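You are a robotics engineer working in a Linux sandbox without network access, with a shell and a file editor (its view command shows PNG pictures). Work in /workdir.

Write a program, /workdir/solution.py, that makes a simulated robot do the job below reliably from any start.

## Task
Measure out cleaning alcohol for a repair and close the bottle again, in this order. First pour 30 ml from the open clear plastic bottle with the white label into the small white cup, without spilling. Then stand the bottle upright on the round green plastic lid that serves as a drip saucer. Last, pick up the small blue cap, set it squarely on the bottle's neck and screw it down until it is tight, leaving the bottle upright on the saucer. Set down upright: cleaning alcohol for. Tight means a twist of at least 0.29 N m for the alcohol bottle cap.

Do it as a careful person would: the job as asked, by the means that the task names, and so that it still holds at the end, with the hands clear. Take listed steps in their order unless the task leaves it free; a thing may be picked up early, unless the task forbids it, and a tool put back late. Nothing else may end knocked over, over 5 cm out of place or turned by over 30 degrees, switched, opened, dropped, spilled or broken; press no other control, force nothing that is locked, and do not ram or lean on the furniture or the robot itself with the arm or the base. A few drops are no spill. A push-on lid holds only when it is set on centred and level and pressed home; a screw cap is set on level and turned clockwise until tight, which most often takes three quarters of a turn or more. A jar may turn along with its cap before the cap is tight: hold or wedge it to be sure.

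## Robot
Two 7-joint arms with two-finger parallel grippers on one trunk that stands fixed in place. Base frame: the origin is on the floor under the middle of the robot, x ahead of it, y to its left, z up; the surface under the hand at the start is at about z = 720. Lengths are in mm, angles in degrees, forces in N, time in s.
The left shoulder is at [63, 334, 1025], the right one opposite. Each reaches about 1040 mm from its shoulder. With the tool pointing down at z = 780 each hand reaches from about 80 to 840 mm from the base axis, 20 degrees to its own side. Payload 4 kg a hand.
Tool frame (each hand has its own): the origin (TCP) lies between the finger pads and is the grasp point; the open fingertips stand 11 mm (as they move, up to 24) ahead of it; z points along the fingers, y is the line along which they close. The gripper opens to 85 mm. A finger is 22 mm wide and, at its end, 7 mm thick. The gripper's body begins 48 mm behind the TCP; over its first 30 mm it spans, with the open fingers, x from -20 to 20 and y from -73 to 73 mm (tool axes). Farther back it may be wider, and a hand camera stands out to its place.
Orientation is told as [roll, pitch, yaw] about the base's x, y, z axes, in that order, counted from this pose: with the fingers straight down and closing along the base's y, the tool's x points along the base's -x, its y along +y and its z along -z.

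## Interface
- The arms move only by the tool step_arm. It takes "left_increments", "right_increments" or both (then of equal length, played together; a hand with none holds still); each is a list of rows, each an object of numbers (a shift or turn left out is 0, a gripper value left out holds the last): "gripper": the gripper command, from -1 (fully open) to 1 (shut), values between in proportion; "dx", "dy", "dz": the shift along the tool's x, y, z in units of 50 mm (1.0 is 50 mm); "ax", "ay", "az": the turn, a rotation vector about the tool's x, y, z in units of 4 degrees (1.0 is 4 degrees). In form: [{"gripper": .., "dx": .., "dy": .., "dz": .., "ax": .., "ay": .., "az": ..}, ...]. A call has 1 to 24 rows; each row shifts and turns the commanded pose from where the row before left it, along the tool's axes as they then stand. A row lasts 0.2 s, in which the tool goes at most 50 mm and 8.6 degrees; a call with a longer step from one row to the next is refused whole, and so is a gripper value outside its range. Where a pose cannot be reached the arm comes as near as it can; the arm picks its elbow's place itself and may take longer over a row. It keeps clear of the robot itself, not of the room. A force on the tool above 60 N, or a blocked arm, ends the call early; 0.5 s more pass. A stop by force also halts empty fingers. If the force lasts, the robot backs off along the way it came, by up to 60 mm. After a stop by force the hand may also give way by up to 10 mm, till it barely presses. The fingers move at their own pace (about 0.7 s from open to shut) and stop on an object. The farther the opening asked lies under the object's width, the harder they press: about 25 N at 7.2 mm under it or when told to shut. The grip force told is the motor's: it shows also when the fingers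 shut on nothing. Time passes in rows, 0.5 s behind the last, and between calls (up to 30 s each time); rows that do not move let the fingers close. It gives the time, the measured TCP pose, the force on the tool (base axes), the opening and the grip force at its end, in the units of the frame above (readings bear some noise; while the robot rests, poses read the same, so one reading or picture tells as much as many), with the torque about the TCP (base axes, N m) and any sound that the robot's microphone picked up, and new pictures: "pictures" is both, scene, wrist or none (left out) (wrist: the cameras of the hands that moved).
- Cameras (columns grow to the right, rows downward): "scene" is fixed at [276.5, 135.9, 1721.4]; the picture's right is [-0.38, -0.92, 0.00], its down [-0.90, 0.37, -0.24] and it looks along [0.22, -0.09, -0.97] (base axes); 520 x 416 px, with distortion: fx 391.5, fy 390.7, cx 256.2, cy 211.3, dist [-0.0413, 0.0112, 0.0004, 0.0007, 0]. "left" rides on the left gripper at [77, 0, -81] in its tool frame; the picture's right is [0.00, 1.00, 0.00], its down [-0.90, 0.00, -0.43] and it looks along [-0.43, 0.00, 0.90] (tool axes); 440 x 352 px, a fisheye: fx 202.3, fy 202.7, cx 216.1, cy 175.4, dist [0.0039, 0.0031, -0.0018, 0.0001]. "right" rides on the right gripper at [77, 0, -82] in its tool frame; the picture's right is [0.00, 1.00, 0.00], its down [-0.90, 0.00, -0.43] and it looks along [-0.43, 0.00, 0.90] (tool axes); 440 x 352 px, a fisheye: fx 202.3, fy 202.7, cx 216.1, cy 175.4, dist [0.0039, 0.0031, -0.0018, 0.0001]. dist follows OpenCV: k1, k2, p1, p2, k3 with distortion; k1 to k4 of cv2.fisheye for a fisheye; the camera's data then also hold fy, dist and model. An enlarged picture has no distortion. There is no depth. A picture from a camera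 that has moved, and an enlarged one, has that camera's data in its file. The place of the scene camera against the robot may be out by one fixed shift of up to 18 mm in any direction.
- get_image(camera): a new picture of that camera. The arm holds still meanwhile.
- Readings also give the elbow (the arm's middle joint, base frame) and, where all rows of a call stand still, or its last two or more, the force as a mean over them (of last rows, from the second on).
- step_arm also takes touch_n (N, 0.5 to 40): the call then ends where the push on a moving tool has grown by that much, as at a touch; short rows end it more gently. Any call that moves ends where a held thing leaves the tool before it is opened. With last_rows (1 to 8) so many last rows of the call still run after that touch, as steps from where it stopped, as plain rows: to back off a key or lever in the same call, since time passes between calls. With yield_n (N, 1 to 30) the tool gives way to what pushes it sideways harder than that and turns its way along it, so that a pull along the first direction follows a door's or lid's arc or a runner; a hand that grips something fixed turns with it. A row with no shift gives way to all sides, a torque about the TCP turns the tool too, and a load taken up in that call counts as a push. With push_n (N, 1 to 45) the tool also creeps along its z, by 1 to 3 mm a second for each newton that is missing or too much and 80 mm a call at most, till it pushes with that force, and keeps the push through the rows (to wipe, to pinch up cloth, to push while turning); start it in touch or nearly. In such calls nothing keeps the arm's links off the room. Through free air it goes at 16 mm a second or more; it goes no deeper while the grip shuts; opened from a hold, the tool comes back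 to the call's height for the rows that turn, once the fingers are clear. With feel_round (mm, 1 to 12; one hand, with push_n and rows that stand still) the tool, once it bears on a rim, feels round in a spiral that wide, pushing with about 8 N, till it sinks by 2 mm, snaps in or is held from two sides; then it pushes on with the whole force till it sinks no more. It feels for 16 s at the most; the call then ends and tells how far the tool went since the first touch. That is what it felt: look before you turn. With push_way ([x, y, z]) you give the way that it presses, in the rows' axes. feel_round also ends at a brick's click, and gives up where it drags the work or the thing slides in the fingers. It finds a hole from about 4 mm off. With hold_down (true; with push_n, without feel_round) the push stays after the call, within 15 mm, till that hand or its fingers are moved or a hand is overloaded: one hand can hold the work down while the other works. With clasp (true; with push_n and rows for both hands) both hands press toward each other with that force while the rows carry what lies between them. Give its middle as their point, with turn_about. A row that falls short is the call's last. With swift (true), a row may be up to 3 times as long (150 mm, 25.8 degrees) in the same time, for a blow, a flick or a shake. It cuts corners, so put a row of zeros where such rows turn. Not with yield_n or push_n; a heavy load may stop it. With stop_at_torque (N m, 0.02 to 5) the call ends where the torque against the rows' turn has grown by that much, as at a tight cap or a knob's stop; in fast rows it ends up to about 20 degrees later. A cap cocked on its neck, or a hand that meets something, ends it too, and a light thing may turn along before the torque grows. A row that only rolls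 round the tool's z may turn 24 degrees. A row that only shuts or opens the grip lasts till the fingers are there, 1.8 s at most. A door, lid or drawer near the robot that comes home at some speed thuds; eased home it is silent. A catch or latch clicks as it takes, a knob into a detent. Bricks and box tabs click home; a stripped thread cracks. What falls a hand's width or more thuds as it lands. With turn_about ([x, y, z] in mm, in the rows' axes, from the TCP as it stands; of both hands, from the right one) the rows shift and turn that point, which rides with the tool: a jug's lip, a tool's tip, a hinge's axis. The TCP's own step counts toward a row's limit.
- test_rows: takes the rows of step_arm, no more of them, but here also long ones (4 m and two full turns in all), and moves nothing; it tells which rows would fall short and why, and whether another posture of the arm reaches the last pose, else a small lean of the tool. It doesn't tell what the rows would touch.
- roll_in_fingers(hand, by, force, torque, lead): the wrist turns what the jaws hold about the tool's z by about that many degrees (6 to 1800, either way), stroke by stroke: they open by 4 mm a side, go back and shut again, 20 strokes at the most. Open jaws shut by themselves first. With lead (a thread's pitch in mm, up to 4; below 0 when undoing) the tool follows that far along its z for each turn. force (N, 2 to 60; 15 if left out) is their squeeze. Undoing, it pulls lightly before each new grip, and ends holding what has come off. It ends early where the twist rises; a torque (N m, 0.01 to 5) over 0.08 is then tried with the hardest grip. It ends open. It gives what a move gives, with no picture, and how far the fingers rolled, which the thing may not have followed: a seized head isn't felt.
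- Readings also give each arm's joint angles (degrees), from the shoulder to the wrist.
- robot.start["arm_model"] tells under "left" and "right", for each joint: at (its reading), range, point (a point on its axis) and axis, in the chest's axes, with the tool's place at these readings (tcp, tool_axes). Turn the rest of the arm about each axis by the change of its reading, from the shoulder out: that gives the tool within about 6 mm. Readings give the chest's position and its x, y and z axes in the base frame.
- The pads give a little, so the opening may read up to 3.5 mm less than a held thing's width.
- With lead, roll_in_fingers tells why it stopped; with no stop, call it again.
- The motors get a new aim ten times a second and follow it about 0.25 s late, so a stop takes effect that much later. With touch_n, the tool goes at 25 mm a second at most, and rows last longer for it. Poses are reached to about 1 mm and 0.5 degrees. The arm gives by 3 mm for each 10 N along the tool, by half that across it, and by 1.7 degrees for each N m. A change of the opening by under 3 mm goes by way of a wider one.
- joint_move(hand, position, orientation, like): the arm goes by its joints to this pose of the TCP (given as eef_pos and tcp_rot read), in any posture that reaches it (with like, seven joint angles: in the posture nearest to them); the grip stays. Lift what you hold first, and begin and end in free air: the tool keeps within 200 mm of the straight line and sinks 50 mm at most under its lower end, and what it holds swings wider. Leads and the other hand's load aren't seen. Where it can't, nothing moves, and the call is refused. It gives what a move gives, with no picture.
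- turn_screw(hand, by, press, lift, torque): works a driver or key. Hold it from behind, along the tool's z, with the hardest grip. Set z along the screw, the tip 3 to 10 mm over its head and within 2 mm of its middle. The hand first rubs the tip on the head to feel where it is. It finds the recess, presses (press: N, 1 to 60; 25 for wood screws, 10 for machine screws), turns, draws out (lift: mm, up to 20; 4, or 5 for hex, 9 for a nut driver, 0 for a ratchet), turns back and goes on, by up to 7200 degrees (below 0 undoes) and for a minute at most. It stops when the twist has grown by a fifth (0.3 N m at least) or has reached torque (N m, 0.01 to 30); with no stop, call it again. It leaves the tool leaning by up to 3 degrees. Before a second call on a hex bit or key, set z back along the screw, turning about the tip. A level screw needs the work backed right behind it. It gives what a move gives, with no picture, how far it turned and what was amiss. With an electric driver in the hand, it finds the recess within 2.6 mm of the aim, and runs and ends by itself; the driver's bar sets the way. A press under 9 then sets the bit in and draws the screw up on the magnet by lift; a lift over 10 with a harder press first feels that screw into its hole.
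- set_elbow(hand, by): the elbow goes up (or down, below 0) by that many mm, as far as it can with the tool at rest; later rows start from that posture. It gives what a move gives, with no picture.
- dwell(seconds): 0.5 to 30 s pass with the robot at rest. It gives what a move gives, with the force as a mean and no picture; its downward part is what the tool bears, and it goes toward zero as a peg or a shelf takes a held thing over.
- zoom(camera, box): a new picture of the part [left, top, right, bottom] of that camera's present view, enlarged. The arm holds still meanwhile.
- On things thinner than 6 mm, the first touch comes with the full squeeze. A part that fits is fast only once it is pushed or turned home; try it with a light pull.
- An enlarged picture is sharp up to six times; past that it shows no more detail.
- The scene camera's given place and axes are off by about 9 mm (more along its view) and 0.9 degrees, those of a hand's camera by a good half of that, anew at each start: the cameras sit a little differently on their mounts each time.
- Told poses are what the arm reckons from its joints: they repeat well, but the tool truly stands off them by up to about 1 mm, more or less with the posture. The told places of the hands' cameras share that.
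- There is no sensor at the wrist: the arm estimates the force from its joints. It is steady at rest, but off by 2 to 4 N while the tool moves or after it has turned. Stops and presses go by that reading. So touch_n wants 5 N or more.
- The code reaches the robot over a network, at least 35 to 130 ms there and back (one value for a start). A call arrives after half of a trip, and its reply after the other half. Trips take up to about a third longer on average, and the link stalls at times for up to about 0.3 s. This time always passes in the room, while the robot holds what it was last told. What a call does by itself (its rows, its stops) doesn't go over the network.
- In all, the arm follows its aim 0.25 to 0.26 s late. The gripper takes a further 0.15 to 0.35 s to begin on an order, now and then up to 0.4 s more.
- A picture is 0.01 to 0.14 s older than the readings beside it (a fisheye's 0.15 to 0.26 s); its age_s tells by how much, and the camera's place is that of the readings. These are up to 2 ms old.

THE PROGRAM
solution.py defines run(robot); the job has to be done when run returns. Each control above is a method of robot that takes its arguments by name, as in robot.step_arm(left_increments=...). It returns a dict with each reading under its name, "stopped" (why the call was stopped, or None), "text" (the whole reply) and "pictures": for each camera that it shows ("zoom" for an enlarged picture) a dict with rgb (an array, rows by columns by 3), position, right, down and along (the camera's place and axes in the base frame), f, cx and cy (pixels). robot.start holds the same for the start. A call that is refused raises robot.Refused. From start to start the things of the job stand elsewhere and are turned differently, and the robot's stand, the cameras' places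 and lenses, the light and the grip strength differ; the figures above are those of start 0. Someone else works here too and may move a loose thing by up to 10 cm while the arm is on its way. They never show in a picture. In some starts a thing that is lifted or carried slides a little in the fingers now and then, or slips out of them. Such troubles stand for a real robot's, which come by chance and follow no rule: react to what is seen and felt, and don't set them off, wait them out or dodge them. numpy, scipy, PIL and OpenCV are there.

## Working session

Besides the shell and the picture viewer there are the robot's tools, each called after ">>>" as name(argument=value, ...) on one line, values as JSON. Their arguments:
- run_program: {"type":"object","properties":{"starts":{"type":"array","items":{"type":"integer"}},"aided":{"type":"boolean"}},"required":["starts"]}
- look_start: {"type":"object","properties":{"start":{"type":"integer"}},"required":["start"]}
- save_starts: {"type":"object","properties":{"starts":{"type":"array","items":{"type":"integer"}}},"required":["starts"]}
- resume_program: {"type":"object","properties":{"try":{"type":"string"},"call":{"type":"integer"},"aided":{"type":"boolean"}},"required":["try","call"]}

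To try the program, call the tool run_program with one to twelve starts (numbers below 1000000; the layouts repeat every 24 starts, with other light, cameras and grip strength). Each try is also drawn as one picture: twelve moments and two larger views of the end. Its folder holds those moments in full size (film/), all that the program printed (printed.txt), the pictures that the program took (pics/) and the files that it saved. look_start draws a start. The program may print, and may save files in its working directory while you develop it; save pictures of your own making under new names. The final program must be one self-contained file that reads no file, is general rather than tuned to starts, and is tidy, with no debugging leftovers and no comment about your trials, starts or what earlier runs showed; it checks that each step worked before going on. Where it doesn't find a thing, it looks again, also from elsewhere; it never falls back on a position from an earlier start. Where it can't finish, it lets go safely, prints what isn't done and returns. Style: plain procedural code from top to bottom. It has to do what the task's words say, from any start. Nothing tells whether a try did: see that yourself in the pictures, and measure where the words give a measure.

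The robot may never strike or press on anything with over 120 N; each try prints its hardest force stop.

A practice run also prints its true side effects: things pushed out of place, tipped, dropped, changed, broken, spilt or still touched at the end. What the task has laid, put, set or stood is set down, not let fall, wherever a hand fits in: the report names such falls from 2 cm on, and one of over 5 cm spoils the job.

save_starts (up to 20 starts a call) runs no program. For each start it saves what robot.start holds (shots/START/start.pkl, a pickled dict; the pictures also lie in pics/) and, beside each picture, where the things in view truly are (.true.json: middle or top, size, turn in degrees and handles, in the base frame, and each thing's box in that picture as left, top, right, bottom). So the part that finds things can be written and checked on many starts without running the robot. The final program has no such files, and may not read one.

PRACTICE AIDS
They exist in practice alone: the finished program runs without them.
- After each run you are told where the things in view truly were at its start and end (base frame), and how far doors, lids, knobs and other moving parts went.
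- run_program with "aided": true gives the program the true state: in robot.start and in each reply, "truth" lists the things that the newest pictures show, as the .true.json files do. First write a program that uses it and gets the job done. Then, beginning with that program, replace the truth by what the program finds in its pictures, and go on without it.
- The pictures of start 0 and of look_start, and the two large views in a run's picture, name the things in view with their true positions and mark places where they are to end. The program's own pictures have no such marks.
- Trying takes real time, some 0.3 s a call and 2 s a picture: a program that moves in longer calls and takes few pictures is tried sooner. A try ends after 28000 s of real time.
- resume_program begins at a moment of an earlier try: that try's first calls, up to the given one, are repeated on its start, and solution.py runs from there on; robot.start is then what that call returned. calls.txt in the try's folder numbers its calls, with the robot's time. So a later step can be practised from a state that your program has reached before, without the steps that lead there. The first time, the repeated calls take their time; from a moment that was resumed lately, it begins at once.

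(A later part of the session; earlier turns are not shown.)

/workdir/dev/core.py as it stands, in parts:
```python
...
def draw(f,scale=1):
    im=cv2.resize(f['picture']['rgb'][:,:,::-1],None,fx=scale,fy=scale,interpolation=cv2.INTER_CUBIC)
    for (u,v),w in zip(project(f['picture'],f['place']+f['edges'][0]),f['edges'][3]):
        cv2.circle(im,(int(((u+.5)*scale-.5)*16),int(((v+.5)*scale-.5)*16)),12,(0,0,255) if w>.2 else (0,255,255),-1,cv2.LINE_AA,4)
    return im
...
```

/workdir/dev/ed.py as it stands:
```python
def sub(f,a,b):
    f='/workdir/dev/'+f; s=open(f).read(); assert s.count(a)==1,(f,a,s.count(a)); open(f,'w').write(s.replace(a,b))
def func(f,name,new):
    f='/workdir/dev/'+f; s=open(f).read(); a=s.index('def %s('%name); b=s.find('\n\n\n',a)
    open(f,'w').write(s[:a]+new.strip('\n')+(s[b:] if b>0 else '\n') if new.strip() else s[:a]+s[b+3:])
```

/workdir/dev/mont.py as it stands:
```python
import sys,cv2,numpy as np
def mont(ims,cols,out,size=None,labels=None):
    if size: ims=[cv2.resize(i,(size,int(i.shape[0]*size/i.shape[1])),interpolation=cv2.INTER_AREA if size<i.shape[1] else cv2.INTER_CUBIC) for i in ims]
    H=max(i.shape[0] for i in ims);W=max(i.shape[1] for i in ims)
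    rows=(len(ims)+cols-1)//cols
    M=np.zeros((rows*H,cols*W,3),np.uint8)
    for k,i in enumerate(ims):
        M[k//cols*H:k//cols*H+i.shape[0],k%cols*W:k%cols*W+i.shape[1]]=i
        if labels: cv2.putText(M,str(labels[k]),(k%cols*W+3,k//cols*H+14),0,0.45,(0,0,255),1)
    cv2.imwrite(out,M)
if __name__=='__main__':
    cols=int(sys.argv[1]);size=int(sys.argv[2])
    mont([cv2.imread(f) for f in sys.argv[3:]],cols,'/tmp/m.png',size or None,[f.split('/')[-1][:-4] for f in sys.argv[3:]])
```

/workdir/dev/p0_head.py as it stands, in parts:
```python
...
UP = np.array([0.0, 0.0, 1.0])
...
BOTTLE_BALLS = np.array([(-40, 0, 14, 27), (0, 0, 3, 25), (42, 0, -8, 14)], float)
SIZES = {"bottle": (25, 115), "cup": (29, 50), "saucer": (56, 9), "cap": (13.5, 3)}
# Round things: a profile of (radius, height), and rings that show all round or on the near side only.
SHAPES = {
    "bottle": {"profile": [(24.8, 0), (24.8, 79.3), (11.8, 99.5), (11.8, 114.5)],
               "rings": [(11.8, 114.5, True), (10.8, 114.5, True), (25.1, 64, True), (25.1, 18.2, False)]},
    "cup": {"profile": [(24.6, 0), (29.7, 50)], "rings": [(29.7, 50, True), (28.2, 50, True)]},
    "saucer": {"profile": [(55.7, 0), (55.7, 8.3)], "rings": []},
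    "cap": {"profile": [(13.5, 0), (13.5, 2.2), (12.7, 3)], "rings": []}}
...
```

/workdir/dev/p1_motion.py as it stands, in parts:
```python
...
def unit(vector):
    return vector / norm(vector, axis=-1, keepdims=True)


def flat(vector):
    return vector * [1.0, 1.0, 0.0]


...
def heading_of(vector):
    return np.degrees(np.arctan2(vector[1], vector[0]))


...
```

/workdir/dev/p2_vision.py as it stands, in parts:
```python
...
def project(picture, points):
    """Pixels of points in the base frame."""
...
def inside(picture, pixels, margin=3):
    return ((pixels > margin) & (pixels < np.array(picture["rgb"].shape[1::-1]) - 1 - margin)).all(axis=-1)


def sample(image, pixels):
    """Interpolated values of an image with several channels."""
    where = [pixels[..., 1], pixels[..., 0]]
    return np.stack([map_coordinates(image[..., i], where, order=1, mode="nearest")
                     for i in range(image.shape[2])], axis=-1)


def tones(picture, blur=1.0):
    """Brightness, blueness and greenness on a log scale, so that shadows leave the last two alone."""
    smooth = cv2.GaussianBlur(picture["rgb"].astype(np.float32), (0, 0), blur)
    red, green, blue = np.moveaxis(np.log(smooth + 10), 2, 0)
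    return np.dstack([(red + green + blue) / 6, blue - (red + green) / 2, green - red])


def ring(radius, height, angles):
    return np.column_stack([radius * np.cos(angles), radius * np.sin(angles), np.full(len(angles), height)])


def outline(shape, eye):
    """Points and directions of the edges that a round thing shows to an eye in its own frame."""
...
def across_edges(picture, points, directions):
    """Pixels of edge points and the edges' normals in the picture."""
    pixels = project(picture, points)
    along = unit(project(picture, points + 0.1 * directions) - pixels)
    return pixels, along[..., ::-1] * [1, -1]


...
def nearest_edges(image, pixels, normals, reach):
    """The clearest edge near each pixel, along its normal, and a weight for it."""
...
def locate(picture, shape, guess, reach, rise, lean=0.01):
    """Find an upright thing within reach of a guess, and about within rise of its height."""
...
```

```bash
cd /workdir && sed -n '/MOUNT right/,$p' runs/018_start0/log.txt | grep -v "File\|~~\|^   " | cut -c1-170
```

```text
[61 94s] MOUNT right [ 0.8  1.2 -2.9] [-0.8  2.9  0.8] 0.1s
[61 94s] >> slide saucer
[62 97s] >> come_near left saucer 2
[66 103s]   fit saucer 0.88 [748.7  24.7 722.2] d=219 from guess [ 2.1 -0.9] ERR [ 0.7 -1.3  2.2]
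[68 104s]   fit saucer 0.87 [748.7  25.  720.8] d=221 from guess [0.  0.2] ERR [ 0.7 -1.   0.8]
[71 105s]   fit saucer 0.66 [750.1  24.5 720.2] d=155 from guess [ 1.4 -0.5] ERR [ 2.1 -1.5  0.2]
[73 107s]   fit saucer 0.68 [748.7  24.9 720.5] d=155 from guess [-1.4  0.4] ERR [ 0.7 -1.1  0.5]
[75 108s]   fit saucer 0.66 [748.7  24.9 720.4] d=154 from guess [-0. -0.] ERR [ 0.7 -1.1  0.4]
[75 108s] >> touch_down left 25
[77 113s] stopped: step_arm stopped in row 21 (left hand): the force on the tool changed by as much as was asked; the commanded pose now l
[77 113s] << touch_down 1.0
[86 123s]   fit saucer 0.95 [658.  -52.4 721.1] d=223 from guess [ -4.1 -11.6] ERR [ 0.  -1.4  1.1]
[88 124s]   fit saucer 0.95 [659.  -51.8 720.6] d=223 from guess [0.9 0.6] ERR [ 1.  -0.8  0.6]
[92 132s] >> take_bottle
[92 132s] >> come_near left bottle 3
[96 143s]   fit bottle 0.70 [401.3 191.9 718.4] d=285 from guess [ 2.8 -1.4] ERR [ 1.3 -1.1 -1.6]
[98 144s]   fit bottle 0.70 [400.6 192.2 720. ] d=284 from guess [-0.7  0.3] ERR [ 0.6 -0.8  0. ]
[101 146s]   fit bottle 0.70 [401.6 192.6 720.4] d=190 from guess [1.  0.4] ERR [ 1.6 -0.4  0.4]
[103 147s]   fit bottle 0.70 [400.8 192.4 720.5] d=190 from guess [-0.9 -0.2] ERR [ 0.8 -0.6  0.5]
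[106 149s]   fit bottle 0.62 [400.8 192.6 720.6] d=153 from guess [0.1 0.2] ERR [ 0.8 -0.4  0.6]
[108 150s]   fit bottle 0.62 [400.8 192.7 720.3] d=154 from guess [-0.   0.1] ERR [ 0.8 -0.3  0.3]
[113 154s]   held 0.64 slid [1.  0.5 0.4] swung [ 0.  -0.7 -0. ] tcp in thing [-3.7 -0.5 49.4]
[113 154s] >> carry the cup
[119 161s]   held 0.68 slid [  0.6  -0.8 -17.3] swung [-0.2 -0.8  0. ] tcp in thing [-3.3  0.6 66.8]
[120 161s]   fit cup 0.61 [651.4 242.6 721.4] d=217 from guess [1.6 2.1] ERR [0.4 1.6 1.4]
[122 163s]   fit cup 0.64 [651.8 241.  720.5] d=219 from guess [ 0.4 -1.6] ERR [ 0.8 -0.   0.5]
[124 164s]   fit cup 0.64 [651.8 241.  720.5] d=219 from guess [-0.  0.] ERR [0.8 0.  0.5]
[125 164s]   held 0.67 slid [ 0.  -0.9  0. ] swung [-0.3 -0.   0. ] tcp in thing [-3.3  0.6 66.8]
[125 164s] >> take_bottle
[125 164s] >> put_bottle_aside
[125 164s] >> carry a free spot
[131 166s]   held 0.67 slid [ 0.2 -1.  -0.2] swung [-0.3  0.1  0. ] tcp in thing [-3.6  0.7 67. ]
[131 166s] >> set_bottle_down [661.3 350.5 720. ]
[134 168s]   held 0.67 slid [-0.2 -0.7  0. ] swung [-0.3 -0.   0. ] tcp in thing [-3.3  0.4 67. ]
[136 169s] >> touch_down left 16
[138 172s] stopped: step_arm stopped in row 13 (left hand): the force on the tool changed by as much as was asked; the commanded pose now l
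[138 172s] << touch_down 1.0
[139 172s]   held 0.66 slid [ 0.1 -0.8  0.1] swung [-0.3 -0.   0. ] tcp in thing [-3.4  0.4 66.9]
[143 178s] >> come_near left bottle 3
[149 182s]   fit bottle 0.69 [661.4 350.1 719.4] d=285 from guess [-0.2 -0.2] ERR [ 1.4  0.1 -0.6]
[151 184s]   fit bottle 0.68 [661.3 349.8 720.2] d=285 from guess [-0.1 -0.2] ERR [ 1.3 -0.2  0.2]
[154 185s]   fit bottle 0.67 [661.5 351.1 720.6] d=188 from guess [0.1 1.3] ERR [1.5 1.1 0.6]
[156 187s]   fit bottle 0.68 [661.1 349.8 720.2] d=190 from guess [-0.4 -1.3] ERR [ 1.1 -0.2  0.2]
[158 188s]   fit bottle 0.67 [661.1 349.8 720.2] d=190 from guess [0. 0.] ERR [ 1.1 -0.2  0.2]
[161 189s]   fit bottle 0.64 [660.9 349.8 720.5] d=153 from guess [-0.2  0.1] ERR [ 0.9 -0.2  0.5]
[163 191s]   fit bottle 0.63 [660.9 350.  720.3] d=154 from guess [-0.   0.1] ERR [ 0.9 -0.   0.3]
[172 197s]   held 0.64 slid [ 0.7 -0.9  0.5] swung [-0.2 -0.6  0. ] tcp in thing [-3.   0.8 49.1]
[172 197s] >> carry the cup
[178 200s]   held 0.65 slid [-0.2 -0.6  0.3] swung [-0.2  0.1  0. ] tcp in thing [-2.8  0.4 48.8]
[179 200s]   fit cup 0.66 [651.6 240.7 720.2] d=218 from guess [-0.2 -0.4] ERR [ 0.6 -0.3  0.2]
[181 202s]   fit cup 0.65 [651.7 241.  720.4] d=218 from guess [0.1 0.3] ERR [0.7 0.  0.4]
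[182 202s]   held 0.64 slid [-0.2 -0.3 -0.4] swung [-0.2  0.   0. ] tcp in thing [-2.7  0.2 49.2]
[184 203s] >> cup_volume
[185 203s]   fit cup 0.58 [651.4 242.  720.9] d=217 from guess [-0.3  1. ] ERR [0.4 1.  0.9]
[185 203s] << cup_volume 0.0
[185 203s] >> trickle -53.55173513341029 -80 86.73469387755102 0.0
[185 203s] >> tilt_bottle -53.55173513341029 -80 72 5
[187 207s] >> cup_volume
[188 207s]   fit cup 0.59 [651.4 242.  720.1] d=125 from guess [-0.3  1. ] ERR [0.4 1.  0.1]
[188 207s] << cup_volume 0.0
[189 207s]   held 0.59 slid [-0.4  0.1  1. ] swung [ 0.   0.2 -0.5] tcp in thing [-2.4 -0.1 48.3]
[189 207s] >> tilt_bottle -53.55173513341029 -80 75.0 1
[191 209s] >> cup_volume
[192 209s]   fit cup 0.59 [651.  241.1 719.9] d=121 from guess [-0.7  0. ] ERR [-0.   0.1 -0.1]
[192 209s] << cup_volume 0.0
[193 209s]   held 0.59 slid [ 0.3 -0.4 -0.3] swung [-0.1 -0.   0. ] tcp in thing [-2.7  0.4 48.6]
[193 209s] >> tilt_bottle -53.55173513341029 -80 76.95578231292517 1
[195 210s] >> cup_volume
[196 210s]   fit cup 0.58 [651.3 241.3 720.2] d=118 from guess [-0.4  0.3] ERR [0.3 0.3 0.2]
[196 210s] << cup_volume 0.0
[197 210s]   held 0.59 slid [-0.2  0.2 -0.2] swung [ 0.  0. -0.] tcp in thing [-2.5 -0.2 48.7]
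[197 210s] >> tilt_bottle -53.55173513341029 -80 78.91156462585035 1
[199 212s] >> cup_volume
[200 212s]   fit cup 0.60 [651.1 240.8 720.2] d=117 from guess [-0.6 -0.2] ERR [ 0.1 -0.2  0.2]
[200 212s] << cup_volume 0.0
[201 212s]   held 0.59 slid [-0.1 -0.2 -0.2] swung [-0.  -0.   0.1] tcp in thing [-2.4  0.2 48.9]
[201 212s] >> tilt_bottle -53.55173513341029 -80 80.86734693877551 1
[203 214s] >> cup_volume
[204 214s]   fit cup 0.60 [650.9 240.9 720.5] d=113 from guess [-0.8 -0.1] ERR [-0.1 -0.1  0.5]
[204 214s] << cup_volume 0.0
[205 214s]   held 0.59 slid [-0.  -0.1  0.5] swung [-0.1  0.  -0.3] tcp in thing [-2.4  0.1 48.5]
[205 214s] >> tilt_bottle -53.55173513341029 -80 82.82312925170068 1
[207 215s] >> cup_volume
[208 215s]   fit cup 0.59 [651.1 240.2 719.7] d=113 from guess [-0.6 -0.8] ERR [ 0.1 -0.8 -0.3]
[208 215s] << cup_volume 0.0
[209 215s]   held 0.58 slid [ 0.3 -0.8 -0.1] swung [-0.1  0.  -0.3] tcp in thing [-2.7  0.7 48.5]
[209 215s] >> tilt_bottle -53.55173513341029 -80 84.77891156462586 1
[211 217s] >> cup_volume
[212 217s]   fit cup 0.56 [651.7 241.6 720. ] d=112 from guess [-0.   0.6] ERR [ 0.7  0.6 -0. ]
[212 217s] << cup_volume 2.14
[213 217s]   held 0.57 slid [-0.1 -0.7  0.1] swung [-0.1 -0.1  0.5] tcp in thing [-2.6  0.6 48.4]
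[213 217s] >> tilt_bottle -53.55173513341029 -80 86.73469387755102 1
[215 218s] >> cup_volume
[216 218s]   fit cup 0.58 [651.6 240.5 720. ] d=109 from guess [-0.1 -0.5] ERR [ 0.6 -0.5  0. ]
[216 218s] << cup_volume 15.46
[217 220s] >> cup_volume
[218 220s]   fit cup 0.66 [651.4 241.2 720.4] d=109 from guess [-0.3  0.2] ERR [0.4 0.2 0.4]
[218 220s] << cup_volume 21.03
[219 221s] >> cup_volume
[220 221s]   fit cup 0.59 [650.9 241.1 720. ] d=109 from guess [-0.8  0.1] ERR [-0.1  0.1 -0. ]
[220 221s] << cup_volume 26.26
[221 222s] >> cup_volume
[222 222s]   fit cup 0.60 [650.9 241.1 720.1] d=109 from guess [-0.8  0.1] ERR [-0.1  0.1  0.1]
[222 222s] << cup_volume 27.71
[223 224s] >> cup_volume
[224 224s]   fit cup 0.59 [650.9 241.1 720.1] d=109 from guess [-0.8  0. ] ERR [-0.1  0.1  0.1]
[224 224s] << cup_volume 28.19
[225 225s] >> cup_volume
[226 225s]   fit cup 0.65 [651.3 241.2 720.5] d=109 from guess [-0.4  0.2] ERR [0.3 0.2 0.5]
[226 225s] << cup_volume 28.19
[227 226s] >> cup_volume
[228 226s]   fit cup 0.67 [651.3 241.2 720.5] d=109 from guess [-0.4  0.2] ERR [0.3 0.2 0.5]
[228 226s] << cup_volume 29.65
[228 226s] >> tilt_bottle -53.55173513341029 -80 0 3.5
[233 234s] >> cup_volume
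[234 234s]   fit cup 0.57 [651.7 242.4 721.1] d=216 from guess [0.  1.4] ERR [0.7 1.4 1.1]
[234 234s] << cup_volume 34.08
[235 234s]   held 0.63 slid [ 0.5 -0.7 -0.8] swung [-0.2 -0.2  0. ] tcp in thing [-2.9  0.5 49.2]
[235 234s] >> stand_bottle_on_saucer
[235 234s] >> take_bottle
[235 234s] >> carry the saucer
[243 244s]   held 0.64 slid [-0.2 -0.   0.5] swung [-0.1  0.   0. ] tcp in thing [-2.7 -0.  48.8]
[244 244s]   fit saucer 0.62 [659.  -50.6 720.1] d=230 from guess [0.1 1.2] ERR [1.  0.4 0.1]
[246 246s]   fit saucer 0.60 [658.8 -50.8 720.2] d=230 from guess [-0.2 -0.2] ERR [0.8 0.2 0.2]
[246 246s] >> search left saucer [659.  -50.6 720. ]
[248 246s]   fit saucer 0.62 [658.8 -50.9 720.3] d=230 from guess [-16.3  -0.2] ERR [0.8 0.1 0.3]
[248 246s] >> set_bottle_down [658.8 -50.9 723. ]
[251 249s]   held 0.64 slid [ 0.3 -0.  -0.1] swung [-0. -0.  0.] tcp in thing [-2.9 -0.  48.8]
[253 251s] >> touch_down left 16
[255 254s] stopped: step_arm stopped in row 13 (left hand): the force on the tool changed by as much as was asked; the commanded pose now l
[255 254s] << touch_down 1.0
[256 254s]   held 0.64 slid [ 0.3  0.1 -0.2] swung [-0.  -0.1  0. ] tcp in thing [-3.2 -0.1 49.1]
[261 260s]   fit bottle 0.63 [660.  -50.8 724. ] d=265 from guess [0.5 0.4] ERR [ 2.  -0.8  1. ]
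[263 261s]   fit bottle 0.63 [659.4 -51.1 723.2] d=265 from guess [-0.7 -0.2] ERR [ 1.4 -1.1  0.2]
[264 261s]   fit saucer 0.72 [659.  -51.4 720.7] d=267 from guess [ 0.2 -0.6] ERR [ 1.  -0.4  0.7]
[264 261s] >> close_bottle
[264 261s] >> fetch_cap
[264 261s] >> come_near left bottle 3
[270 268s]   fit bottle 0.67 [659.7 -50.9 723. ] d=291 from guess [0.4 0.1] ERR [ 1.7 -0.9 -0. ]
[272 270s]   fit bottle 0.67 [659.6 -51.4 723.2] d=291 from guess [-0.1 -0.5] ERR [ 1.6 -1.4  0.2]
[275 272s]   fit bottle 0.65 [659.9 -50.3 723.9] d=196 from guess [0.3 1.1] ERR [ 1.9 -0.3  0.9]
[277 273s]   fit bottle 0.65 [659.4 -50.9 723.5] d=196 from guess [-0.5 -0.7] ERR [ 1.4 -0.9  0.5]
[280 274s]   fit bottle 0.63 [660.  -49.  722.1] d=156 from guess [0.6 2. ] ERR [ 2.   1.  -0.9]
[282 276s]   fit bottle 0.63 [659.  -50.8 723.4] d=156 from guess [-1.  -1.8] ERR [ 1.  -0.8  0.4]
[284 277s]   fit bottle 0.62 [659.  -50.9 723.4] d=156 from guess [ 0. -0.] ERR [ 1.  -0.9  0.4]
[290 282s] >> pick_up_cap
[290 282s] >> come_near right cap 2
[294 287s]   fit cap 0.98 [ 551.6 -105.1  724.2] d=204 from guess [3.  0.4] ERR [ 1.6 -0.1  4.2]
[296 288s]   fit cap 0.98 [ 550.3 -104.4  723.2] d=205 from guess [-1.3  0.7] ERR [0.3 0.6 3.2]
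[298 289s]   fit cap 0.98 [ 550.3 -104.4  723.2] d=205 from guess [0. 0.] ERR [0.3 0.6 3.2]
[301 291s]   fit cap 0.98 [ 550.7 -103.5  722.7] d=139 from guess [0.3 0.9] ERR [0.7 1.5 2.7]
[303 292s]   fit cap 0.98 [ 550.6 -103.9  722.4] d=139 from guess [-0.  -0.3] ERR [0.6 1.1 2.4]
[308 296s] >> touch_down right 14
[310 299s] stopped: step_arm stopped in row 11 (right hand): the force on the tool changed by as much as was asked; the commanded pose now 
[310 299s] << touch_down 1.0
[315 307s] stopped: step_arm stopped in row 12 (right hand): the held thing left the tool; the commanded pose is now the measured one
[315 307s] Traceback (most recent call last):
RuntimeError: stopped in row 12 (right hand): the held thing left the tool; the commanded pose is now the measured one

[315 307s] END {'bottle': array([659., -50., 723.]), 'bottle_': (50.0, 0), 'cup': array([651., 241., 720.]), 'cup_': (-153.0, 0), 'saucer': array([658., -51., 720.]), 'sa
```

View /workdir/runs/018_start0/film.png

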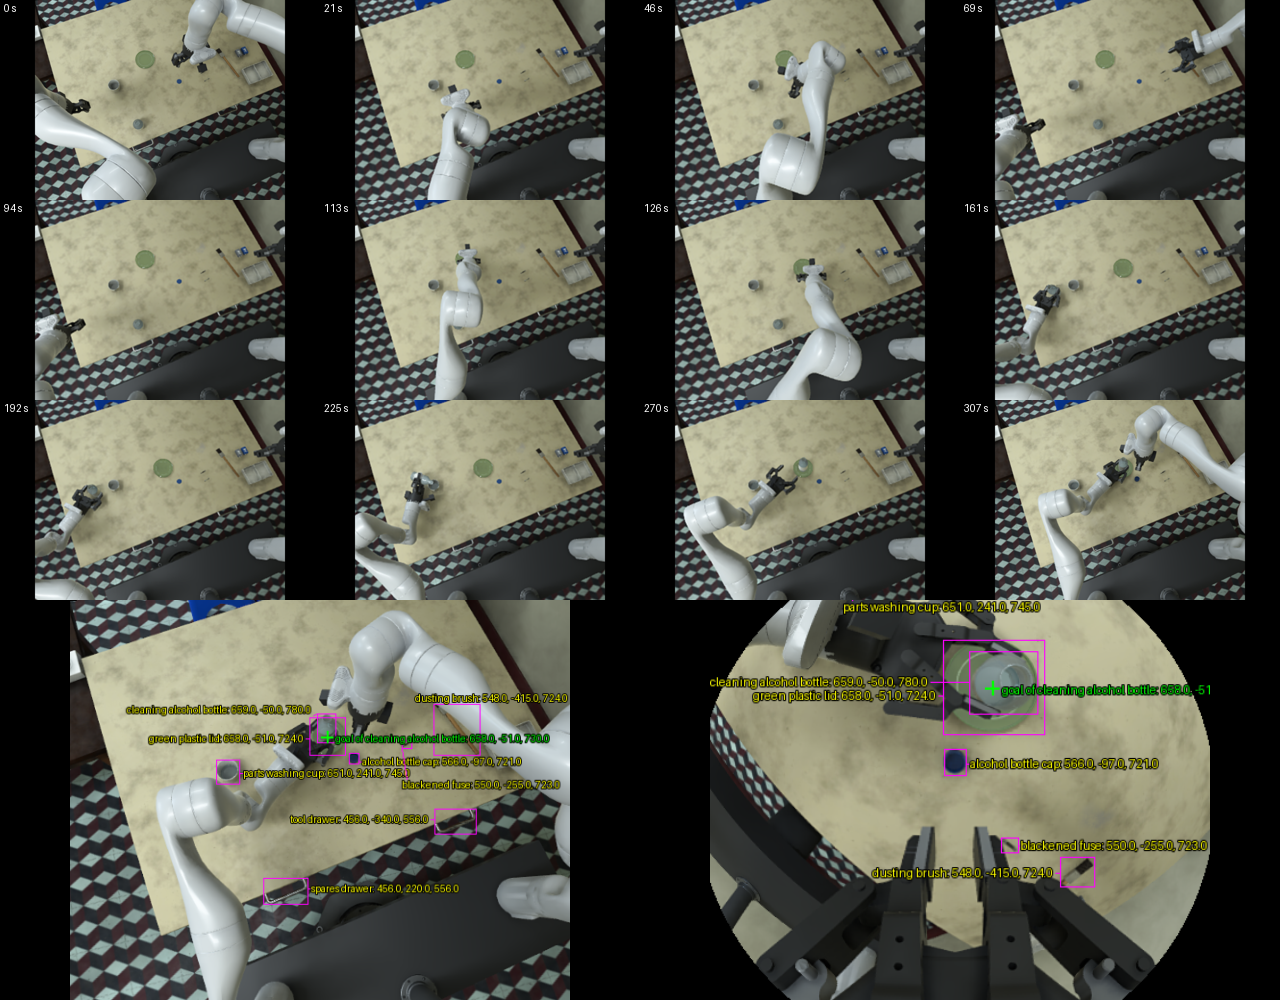

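```bash
cd /workdir && cat > dev/level.py <<'E'
exec(open('/workdir/dev/core.py').read())
ims=[];lab=[]
for arg in sys.argv[2:]:
  d,ns=arg.split(':'); ns=[int(n) for n in ns.split(',')]
  for x in pickle.load(open(f'runs/{d}/log.pkl','rb')):
    if x['kind']=='cup' and x['n'] in ns:
        found=x['f'];picture, place = found["picture"], found["place"]
        heights = np.arange(-1, 45, 0.25); radii = 23.1+0.102*heights
        angles = np.radians(heading_of(place - picture["position"])) + np.linspace(-0.5, 0.5, 41)
        wall = place + np.array([ring(r, h, angles) for r, h in zip(radii, heights)])
        px=project(picture, wall)
        tint = sample(tones(picture, 1.5), px)[...,1:].sum(2)
        fall = gaussian_filter1d(np.median(tint[:-8] - tint[8:], axis=1), 1.5); h=heights[4:-4]; i=fall.argmax()
        print(d,x['n'],'%.2f'%found['score'],h[i],'%.3f next %.3f'%(fall[i],fall[np.abs(h-h[i])>3].max()))
        im=draw(dict(found,picture=dict(picture,rgb=np.uint8(np.clip(picture['rgb']*1.3,0,255)))),2)
        for u in px[i+4,::5]: cv2.circle(im,tuple(((u+.5)*2).astype(int).tolist()),2,(0,255,0),-1)
        ims.append(im); lab.append(x['n'])
mont(ims,3,'/tmp/m.png',int(sys.argv[1]),lab)
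E
python3 dev/level.py 600 018_start0:185,212,216,224,228,234
```

```text
018_start0 185 0.58 37.0 0.003 next 0.002
018_start0 212 0.56 3.25 0.031 next 0.009
018_start0 216 0.58 10.75 0.081 next 0.009
018_start0 224 0.59 17.5 0.072 next 0.011
018_start0 228 0.67 18.25 0.061 next 0.009
018_start0 234 0.57 20.5 0.146 next 0.007
```

View /tmp/m.png

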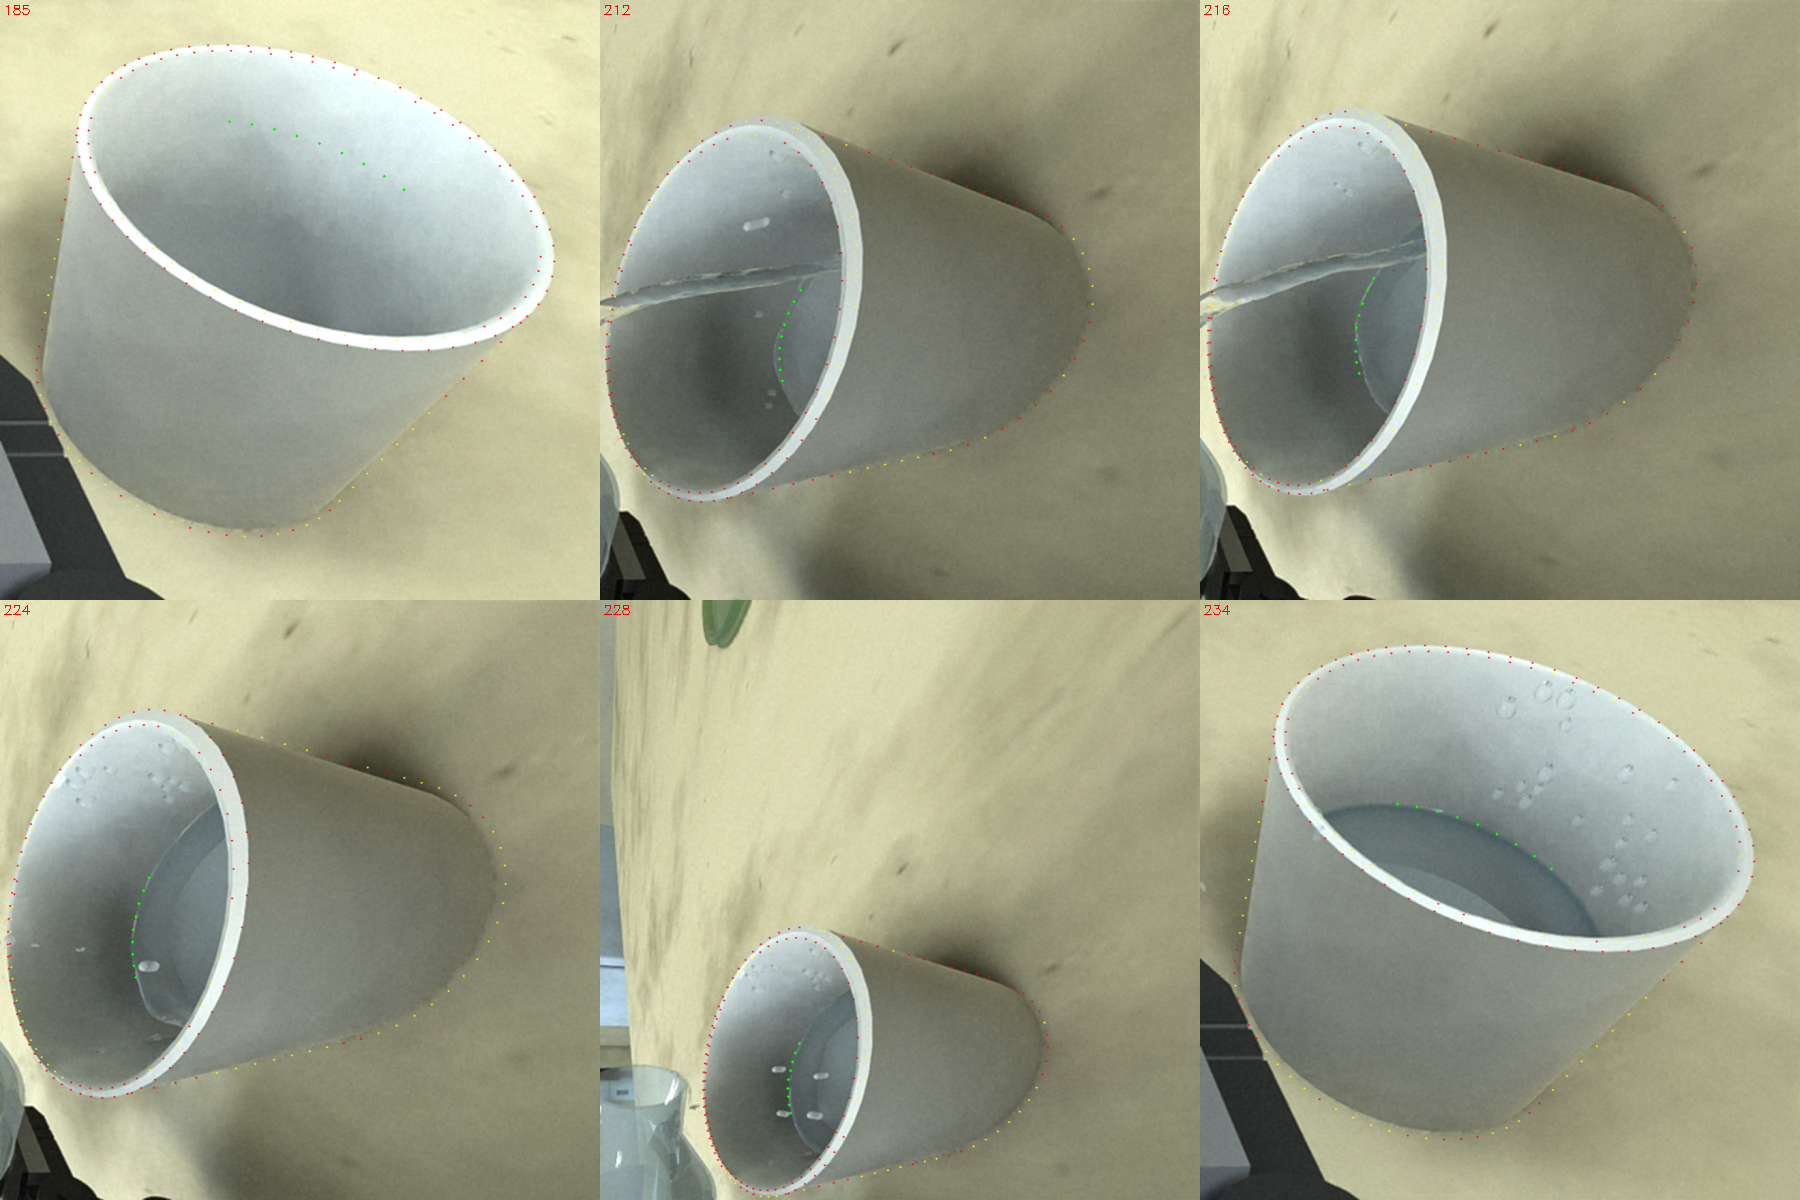

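```bash
cd /workdir && cat > /tmp/c.py <<'E'
exec(open('/workdir/dev/core.py').read())
ims=[]
for d,ns in (('018_start0',(178,182,235,243,251,256)),('016_start0',(53,62)),('016_start5',(59,74))):
  for x in pickle.load(open(f'runs/{d}/log.pkl','rb')):
    if x['kind']=='held' and x['n'] in ns:
        f=x['f'];p=f['picture']
        eye=p['position']-f['place']; out=[]
        for b0 in (np.pi,0):
            b=np.arctan2(eye[1],eye[0])+b0+np.linspace(-1,1,60)
            zs=np.arange(20,62,.1)
            pts=f['place']+zs[:,None,None]*f['axes'][:,2]+ring(23.8,0,b)
            v=sample(tones(p,.8),project(p,pts)); sl=np.mean(np.clip(np.gradient(v,axis=0)*10,-.02,.02),axis=1); m=gaussian_filter1d(norm(sl,axis=1),2)
            out+=[(a,round(float(b),1)) for a,b in sorted([(round(m[i]*1000),zs[i]) for i in range(1,len(zs)-1) if m[i]>m[i-1] and m[i]>m[i+1]])[::-1][:3]]+['|']
        print(d,x['n'],*out)
        if x['n'] in (182,256): ims.append(cv2.resize(np.uint8(np.clip((p['rgb'][:,100:340,::-1]-50.)*2.2,0,255)),None,fx=2,fy=2,interpolation=cv2.INTER_CUBIC))
    if d[:3]=='018' and x['n'] in (234,): ims.append(cv2.resize(x['f']['picture']['rgb'][:,:,::-1],None,fx=2,fy=2,interpolation=cv2.INTER_CUBIC))
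cv2.imwrite('/tmp/m.png',np.hstack(ims))
print([t for t in json.load(open('shots/0/pics/000_scene.true.json'))['things'] if 'cup' in t['name'] or 'cap' in t['name'] or 'bottle' in t['name']])
E
python3 /tmp/c.py
```

```text
018_start0 178 (20, 52.4) (11, 53.6) (5, 50.6) | (26, 60.3) (11, 33.1) (7, 46.8) |
018_start0 182 (19, 52.7) (5, 50.9) (3, 25.8) | (25, 60.3) (11, 31.9) (6, 49.4) |
018_start0 235 (18, 34.3) (9, 36.0) (4, 51.8) | (24, 60.4) (11, 31.7) (7, 46.6) |
018_start0 243 (17, 34.3) (6, 35.9) (4, 31.7) | (25, 60.2) (12, 29.8) (6, 45.4) |
018_start0 251 (17, 34.8) (6, 36.4) (4, 32.3) | (25, 60.3) (11, 29.4) (6, 45.0) |
018_start0 256 (17, 34.5) (7, 36.1) (4, 32.0) | (25, 60.2) (12, 47.0) (12, 46.6) |
016_start0 53 (11, 52.6) (4, 54.6) (4, 50.1) | (23, 60.6) (9, 56.3) (9, 55.3) |
016_start0 62 (12, 52.2) (10, 54.2) (5, 49.3) | (25, 58.7) (7, 49.7) (7, 48.4) |
016_start5 59 (9, 52.0) (4, 54.3) (3, 49.3) | (25, 60.2) (14, 52.1) (14, 51.2) |
016_start5 74 (13, 52.6) (10, 54.3) (5, 49.9) | (22, 60.3) (8, 30.2) (7, 47.3) |
[{'name': 'cleaning alcohol bottle', 'centre': [400.0, 193.0, 777.0], 'size': [50.0, 50.0, 115.0], 'yaw': 6.0, 'tilt': 0, 'foot_top_z': [720.0, 835.0], 'box': [204, 248, 227, 271]}, {'name': 'parts washing cup', 'centre': [651.0, 241.0, 745.0], 'size': [60.0, 58.0, 50.0], 'yaw': -153.0, 'tilt': 0, 'foot_top_z': [720.0, 770.0], 'box': [152, 166, 176, 191]}, {'name': 'alcohol bottle cap', 'centre': [550.0, -105.0, 721.0], 'size': [27.0, 27.0, 3.0], 'yaw': 90.0, 'tilt': 0, 'foot_top_z': [720.0, 723.0], 'box': [295, 165, 305, 175]}]
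```

View /tmp/m.png

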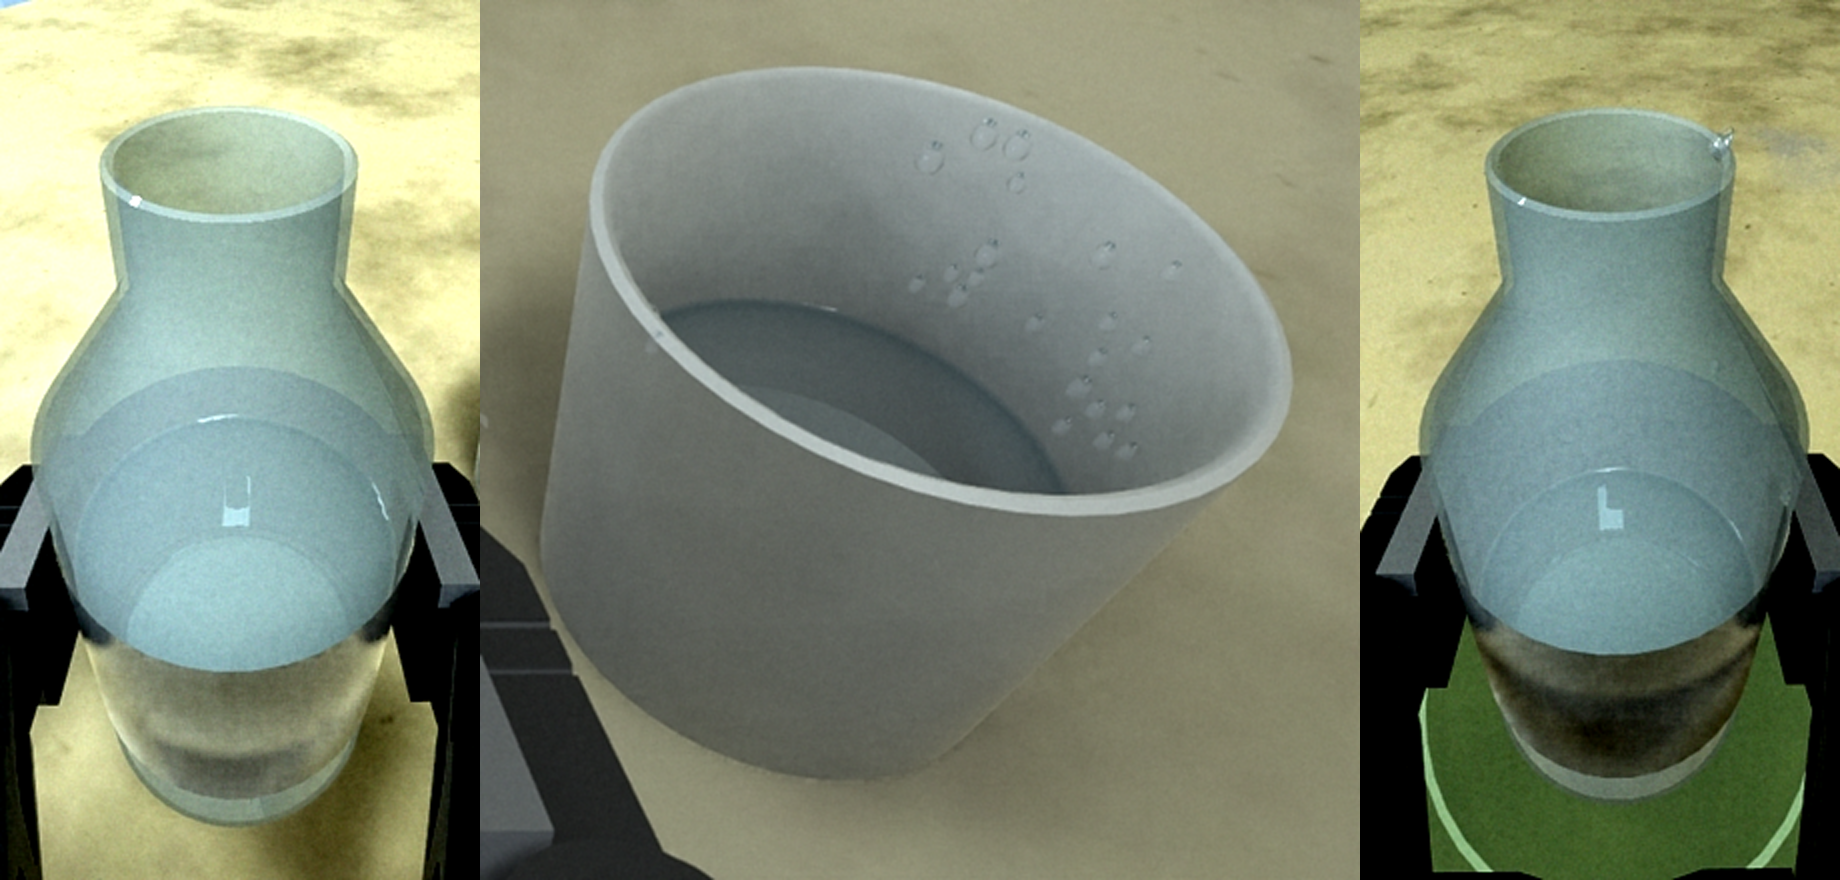

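```bash
cd /workdir && cat > /tmp/c.py <<'E'
exec(open('/workdir/dev/core.py').read())
from scipy.optimize import minimize
X=[]
for d,ns in (('018_start0',(124,181,185,188,200,204,226,234)),('016_start0',(61,70,147,151)),('016_start5',(73,82,109,163))):
  X+=[x for x in pickle.load(open(f'runs/{d}/log.pkl','rb')) if x['kind']=='cup' and x['n'] in ns]
for x in X:
    x['img']=tones(x['f']['picture']); x['place']=x['f']['place'].copy()
def shape(v): return dict(profile=[(v[0],0),(v[1],v[3]-.3),(v[2],v[3]),(v[2],v[4])],rings=[(v[5],50,False)])
v=np.array([24,28.6,29.4,48.7,49.8,28.2])
def resid(v,x,place,reach):
    p=x['f']['picture']; pts,dr=outline(shape(v),p['position']-place); px,n=across_edges(p,place+pts,dr)
    e,w=nearest_edges(x['img'],px,n,reach); return pts,e,n,w*inside(p,px)
for reach in (7,6,5,4,3,3,3):
    D=[resid(v,x,x['place'],reach) for x in X]
    def mis(u):
        dv=u[:6]; out=[dv*.3]
        for x,(pts,e,n,w),dp in zip(X,D,u[6:].reshape(-1,3)):
            r=norm(flat(pts),axis=1); z=pts[:,2]; t=z/(v[3]-.3)
            k=np.where(z<v[3]-.1,0,np.where(np.isclose(z,v[3]),1,np.where(np.isclose(r,v[2]),2,3)))
            dr=np.choose(k,[dv[0]*(1-t)+dv[1]*t,dv[2],dv[2],dv[5]]); dz=np.choose(k,[0,dv[3],dv[4],0])
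            P=x['place']+dp+pts+unit(flat(pts))*dr[:,None]+UP*dz[:,None]
            out+=[((project(x['f']['picture'],P)-e)*n).sum(1)*w,(x['place']+dp-x['truth']['cup'])*1.0]
        return np.concatenate(out)
    s=least_squares(mis,np.zeros(6+3*len(X)),loss='soft_l1',f_scale=.7); u=s.x; v=v+u[:6]
    for x,dp in zip(X,u[6:].reshape(-1,3)): x['place']+=dp
    print(v,'%.0f'%s.cost)
S=shape(v); ims=[]
for x in X:
    p=x['f']['picture']; f=locate(p,S,x['truth']['cup']+np.random.randn(3)*[2,2,.5],9,1.5)
    print(x['n'],'%.2f -> %.2f'%(x['f']['score'],f['score']),x['place']-x['truth']['cup'],f['place']-x['place'])
    if x['n'] in (185,226,163): ims.append(draw(f,2))
mont(ims,3,'/tmp/m.png',640)
E
python3 /tmp/c.py
```

```text
[24.26 29.33 29.93 49.37 49.54 28.4 ] 399
[24.18 29.74 30.   49.56 49.68 28.18] 223
[24.13 29.85 30.02 49.69 49.8  28.08] 142
[24.11 29.89 30.02 49.7  49.86 28.04] 112
[24.1  29.9  30.02 49.71 49.88 28.03] 93
[24.1  29.91 30.02 49.65 49.89 28.03] 91
[24.1  29.9  30.02 49.64 49.88 28.03] 91
124 0.64 -> 0.83 [ 0.73 -0.26  0.18] [-0.   -0.02 -0.  ]
181 0.65 -> 0.85 [ 0.59 -0.32 -0.03] [ 0.   -0.02 -0.02]
185 0.58 -> 0.83 [ 0.37 -0.68 -0.18] [-0.   -0.01 -0.01]
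188 0.59 -> 0.77 [ 1.04  0.71 -0.46] [-0.02  0.02  0.03]
200 0.60 -> 0.76 [ 0.79 -0.43 -0.22] [ 0.01 -0.   -0.  ]
204 0.60 -> 0.77 [ 0.55 -0.31  0.08] [ 0. -0.  0.]
226 0.65 -> 0.80 [ 0.61 -0.22 -0.23] [ 0.   -0.03 -0.01]
234 0.57 -> 0.83 [ 0.66 -0.33 -0.07] [ 0.01 -0.03 -0.02]
61 0.55 -> 0.65 [ 1.53 -0.13 -0.02] [-0.   -0.01 -0.01]
70 0.72 -> 0.80 [ 1.4  -1.38 -0.16] [-0.03 -0.01  0.06]
147 0.72 -> 0.78 [ 1.73 -0.56 -0.34] [ 0.01 -0.01  0.01]
151 0.58 -> 0.83 [1.62 0.16 0.1 ] [-0.07  0.02  0.23]
73 0.55 -> 0.73 [-0.6   0.34 -0.3 ] [-0.06  0.07  0.06]
82 0.70 -> 0.80 [-0.95  0.91 -0.63] [-0.07 -0.02  0.15]
109 0.66 -> 0.80 [-0.92  1.1  -0.36] [-0.01  0.    0.  ]
163 0.74 -> 0.83 [-0.66  1.14 -1.12] [ 0.01 -0.03 -0.06]
```

```bash
cd /workdir && python3 - <<'E'
exec(open('/workdir/dev/ed.py').read())
sub('p0_head.py','[(24.6, 0), (29.7, 50)], "rings": [(29.7, 50, True), (28.2, 50, True)]','[(24, 0), (30, 50)], "rings": [(30, 50, True), (28, 50, True)]')
sub('p0_head.py','"cup": (29, 50)','"cup": (30, 50)')
E
cat > /tmp/c.py <<'E'
exec(open('/workdir/dev/core.py').read())
for d,ns in (('018_start0',(188,204,224,228,234)),('016_start0',(61,70,147,151,154)),('016_start5',(73,82,109,159,163,166)),('015_start0',(67,94,122,136)),('015_start5',(69,96,110,124,138))):
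  for x in [x for x in pickle.load(open(f'runs/{d}/log.pkl','rb')) if x['kind']=='cup' and x['n'] in ns]:
    p=x['f']['picture']; f=locate(p,SHAPES['cup'],x['f']['place'],6,1.5); place=f['place']; eye=p['position']-place
    T=tones(p,1.); ang=np.radians(heading_of(-eye))+np.linspace(-1.7,1.7,69); out=[]
    for kind,zs in (('liq',np.arange(4,30,.1)),('floor',np.arange(-2,5,.1))):
        best=(0,)
        for dr in np.arange(-2,2.1,.2):
            W=np.array([ring(22+.12*z+dr,z,ang) for z in zs])
            top=W+(eye-W)*((50-W[...,2])/(eye[2]-W[...,2]))[...,None]; vis=norm(flat(top),axis=-1)<27.3
            px,n=across_edges(p,place+W,np.broadcast_to(ring(1,0,ang+np.pi/2),W.shape))
            g=sample(T,px+n*1.5)-sample(T,px-n*1.5); g=g[...,1]+g[...,2] if kind=='liq' else g[...,0]
            sc=np.abs((g*vis).sum(1)); i=sc.argmax()
            if abs(dr)<.01: z0=zs[i]
            best=max(best,(sc[i],dr,zs[i],vis[i].sum()))
        out.append('%s s=%.2f dr=%.1f z=%.1f n=%d'%(kind,*best)+' z0=%.1f'%z0 if len(best)>1 else '')
    print(d,x['n'],'%.2f'%f['score'],' | '.join(out))
E
python3 /tmp/c.py
```

```text
018_start0 188 0.66 liq s=0.47 dr=-1.6 z=4.3 n=57 z0=6.4 | floor s=3.16 dr=-0.8 z=2.8 n=57 z0=1.7
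018_start0 204 0.69 liq s=0.34 dr=-1.6 z=4.0 n=43 z0=28.5 | floor s=2.58 dr=-1.2 z=3.1 n=43 z0=1.8
018_start0 224 0.71 liq s=2.99 dr=-2.0 z=19.7 n=55 z0=17.7 | floor s=0.69 dr=2.0 z=4.9 n=35 z0=4.9
018_start0 228 0.77 liq s=3.48 dr=-2.0 z=21.3 n=57 z0=19.4 | floor s=0.67 dr=2.0 z=4.9 n=35 z0=2.6
018_start0 234 0.72 liq s=4.98 dr=-1.4 z=22.0 n=45 z0=20.8 | floor s=0.07 dr=1.8 z=4.6 n=13 z0=4.8
016_start0 61 0.62 liq s=0.19 dr=-1.6 z=18.1 n=49 z0=16.0 | floor s=1.66 dr=-1.2 z=2.9 n=27 z0=1.6
016_start0 70 0.77 liq s=0.78 dr=-2.0 z=4.1 n=57 z0=29.9 | floor s=4.46 dr=-0.0 z=4.8 n=57 z0=4.8
016_start0 147 0.76 liq s=5.79 dr=-1.2 z=24.8 n=67 z0=23.5 | floor s=1.04 dr=-0.0 z=3.9 n=47 z0=3.9
016_start0 151 0.72 liq s=7.20 dr=-0.6 z=23.9 n=69 z0=22.9 | floor s=0.64 dr=-1.8 z=3.0 n=69 z0=-0.4
016_start0 154 0.57 liq s=6.95 dr=-0.4 z=23.8 n=55 z0=23.4 | floor s=0.34 dr=2.0 z=4.9 n=35 z0=-0.2
016_start5 73 0.69 liq s=0.24 dr=-0.8 z=21.2 n=51 z0=20.3 | floor s=1.38 dr=-1.0 z=2.7 n=25 z0=2.1
016_start5 82 0.77 liq s=0.57 dr=1.8 z=15.2 n=63 z0=17.2 | floor s=4.74 dr=0.6 z=3.8 n=57 z0=4.5
016_start5 109 0.77 liq s=5.73 dr=-1.4 z=14.1 n=63 z0=12.2 | floor s=1.60 dr=-2.0 z=3.5 n=53 z0=0.7
016_start5 159 0.75 liq s=5.84 dr=-0.6 z=24.8 n=67 z0=24.1 | floor s=1.11 dr=-0.6 z=4.9 n=49 z0=4.8
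016_start5 163 0.79 liq s=6.54 dr=-0.8 z=25.3 n=69 z0=24.1 | floor s=2.31 dr=-2.0 z=4.9 n=69 z0=1.8
016_start5 166 0.62 liq s=6.97 dr=-1.0 z=25.0 n=55 z0=23.9 | floor s=0.57 dr=-1.6 z=-1.8 n=7 z0=-1.7
015_start0 67 0.63 liq s=0.24 dr=-1.0 z=23.4 n=53 z0=22.1 | floor s=1.56 dr=-0.8 z=2.5 n=27 z0=2.0
015_start0 94 0.66 liq s=4.09 dr=-2.0 z=9.1 n=35 z0=7.1 | floor s=2.41 dr=2.0 z=4.9 n=31 z0=3.5
015_start0 122 0.64 liq s=6.42 dr=-0.8 z=18.6 n=51 z0=17.7 | floor s=1.60 dr=1.6 z=4.8 n=35 z0=4.9
015_start0 136 0.65 liq s=6.93 dr=-1.2 z=24.3 n=57 z0=23.0 | floor s=0.67 dr=2.0 z=4.9 n=35 z0=2.8
015_start5 69 0.67 liq s=0.21 dr=-1.2 z=27.2 n=57 z0=21.5 | floor s=1.80 dr=-2.0 z=4.0 n=29 z0=1.8
015_start5 96 0.67 liq s=4.11 dr=-2.0 z=8.7 n=37 z0=6.7 | floor s=2.73 dr=1.8 z=4.6 n=31 z0=3.0
015_start5 110 0.66 liq s=4.89 dr=-1.4 z=13.0 n=43 z0=11.6 | floor s=1.79 dr=0.8 z=3.8 n=31 z0=4.5
015_start5 124 0.66 liq s=6.14 dr=-0.6 z=18.4 n=51 z0=17.7 | floor s=1.58 dr=1.4 z=4.9 n=35 z0=4.9
015_start5 138 0.68 liq s=7.15 dr=-0.8 z=24.2 n=57 z0=23.3 | floor s=0.89 dr=2.0 z=4.9 n=37 z0=3.3
```

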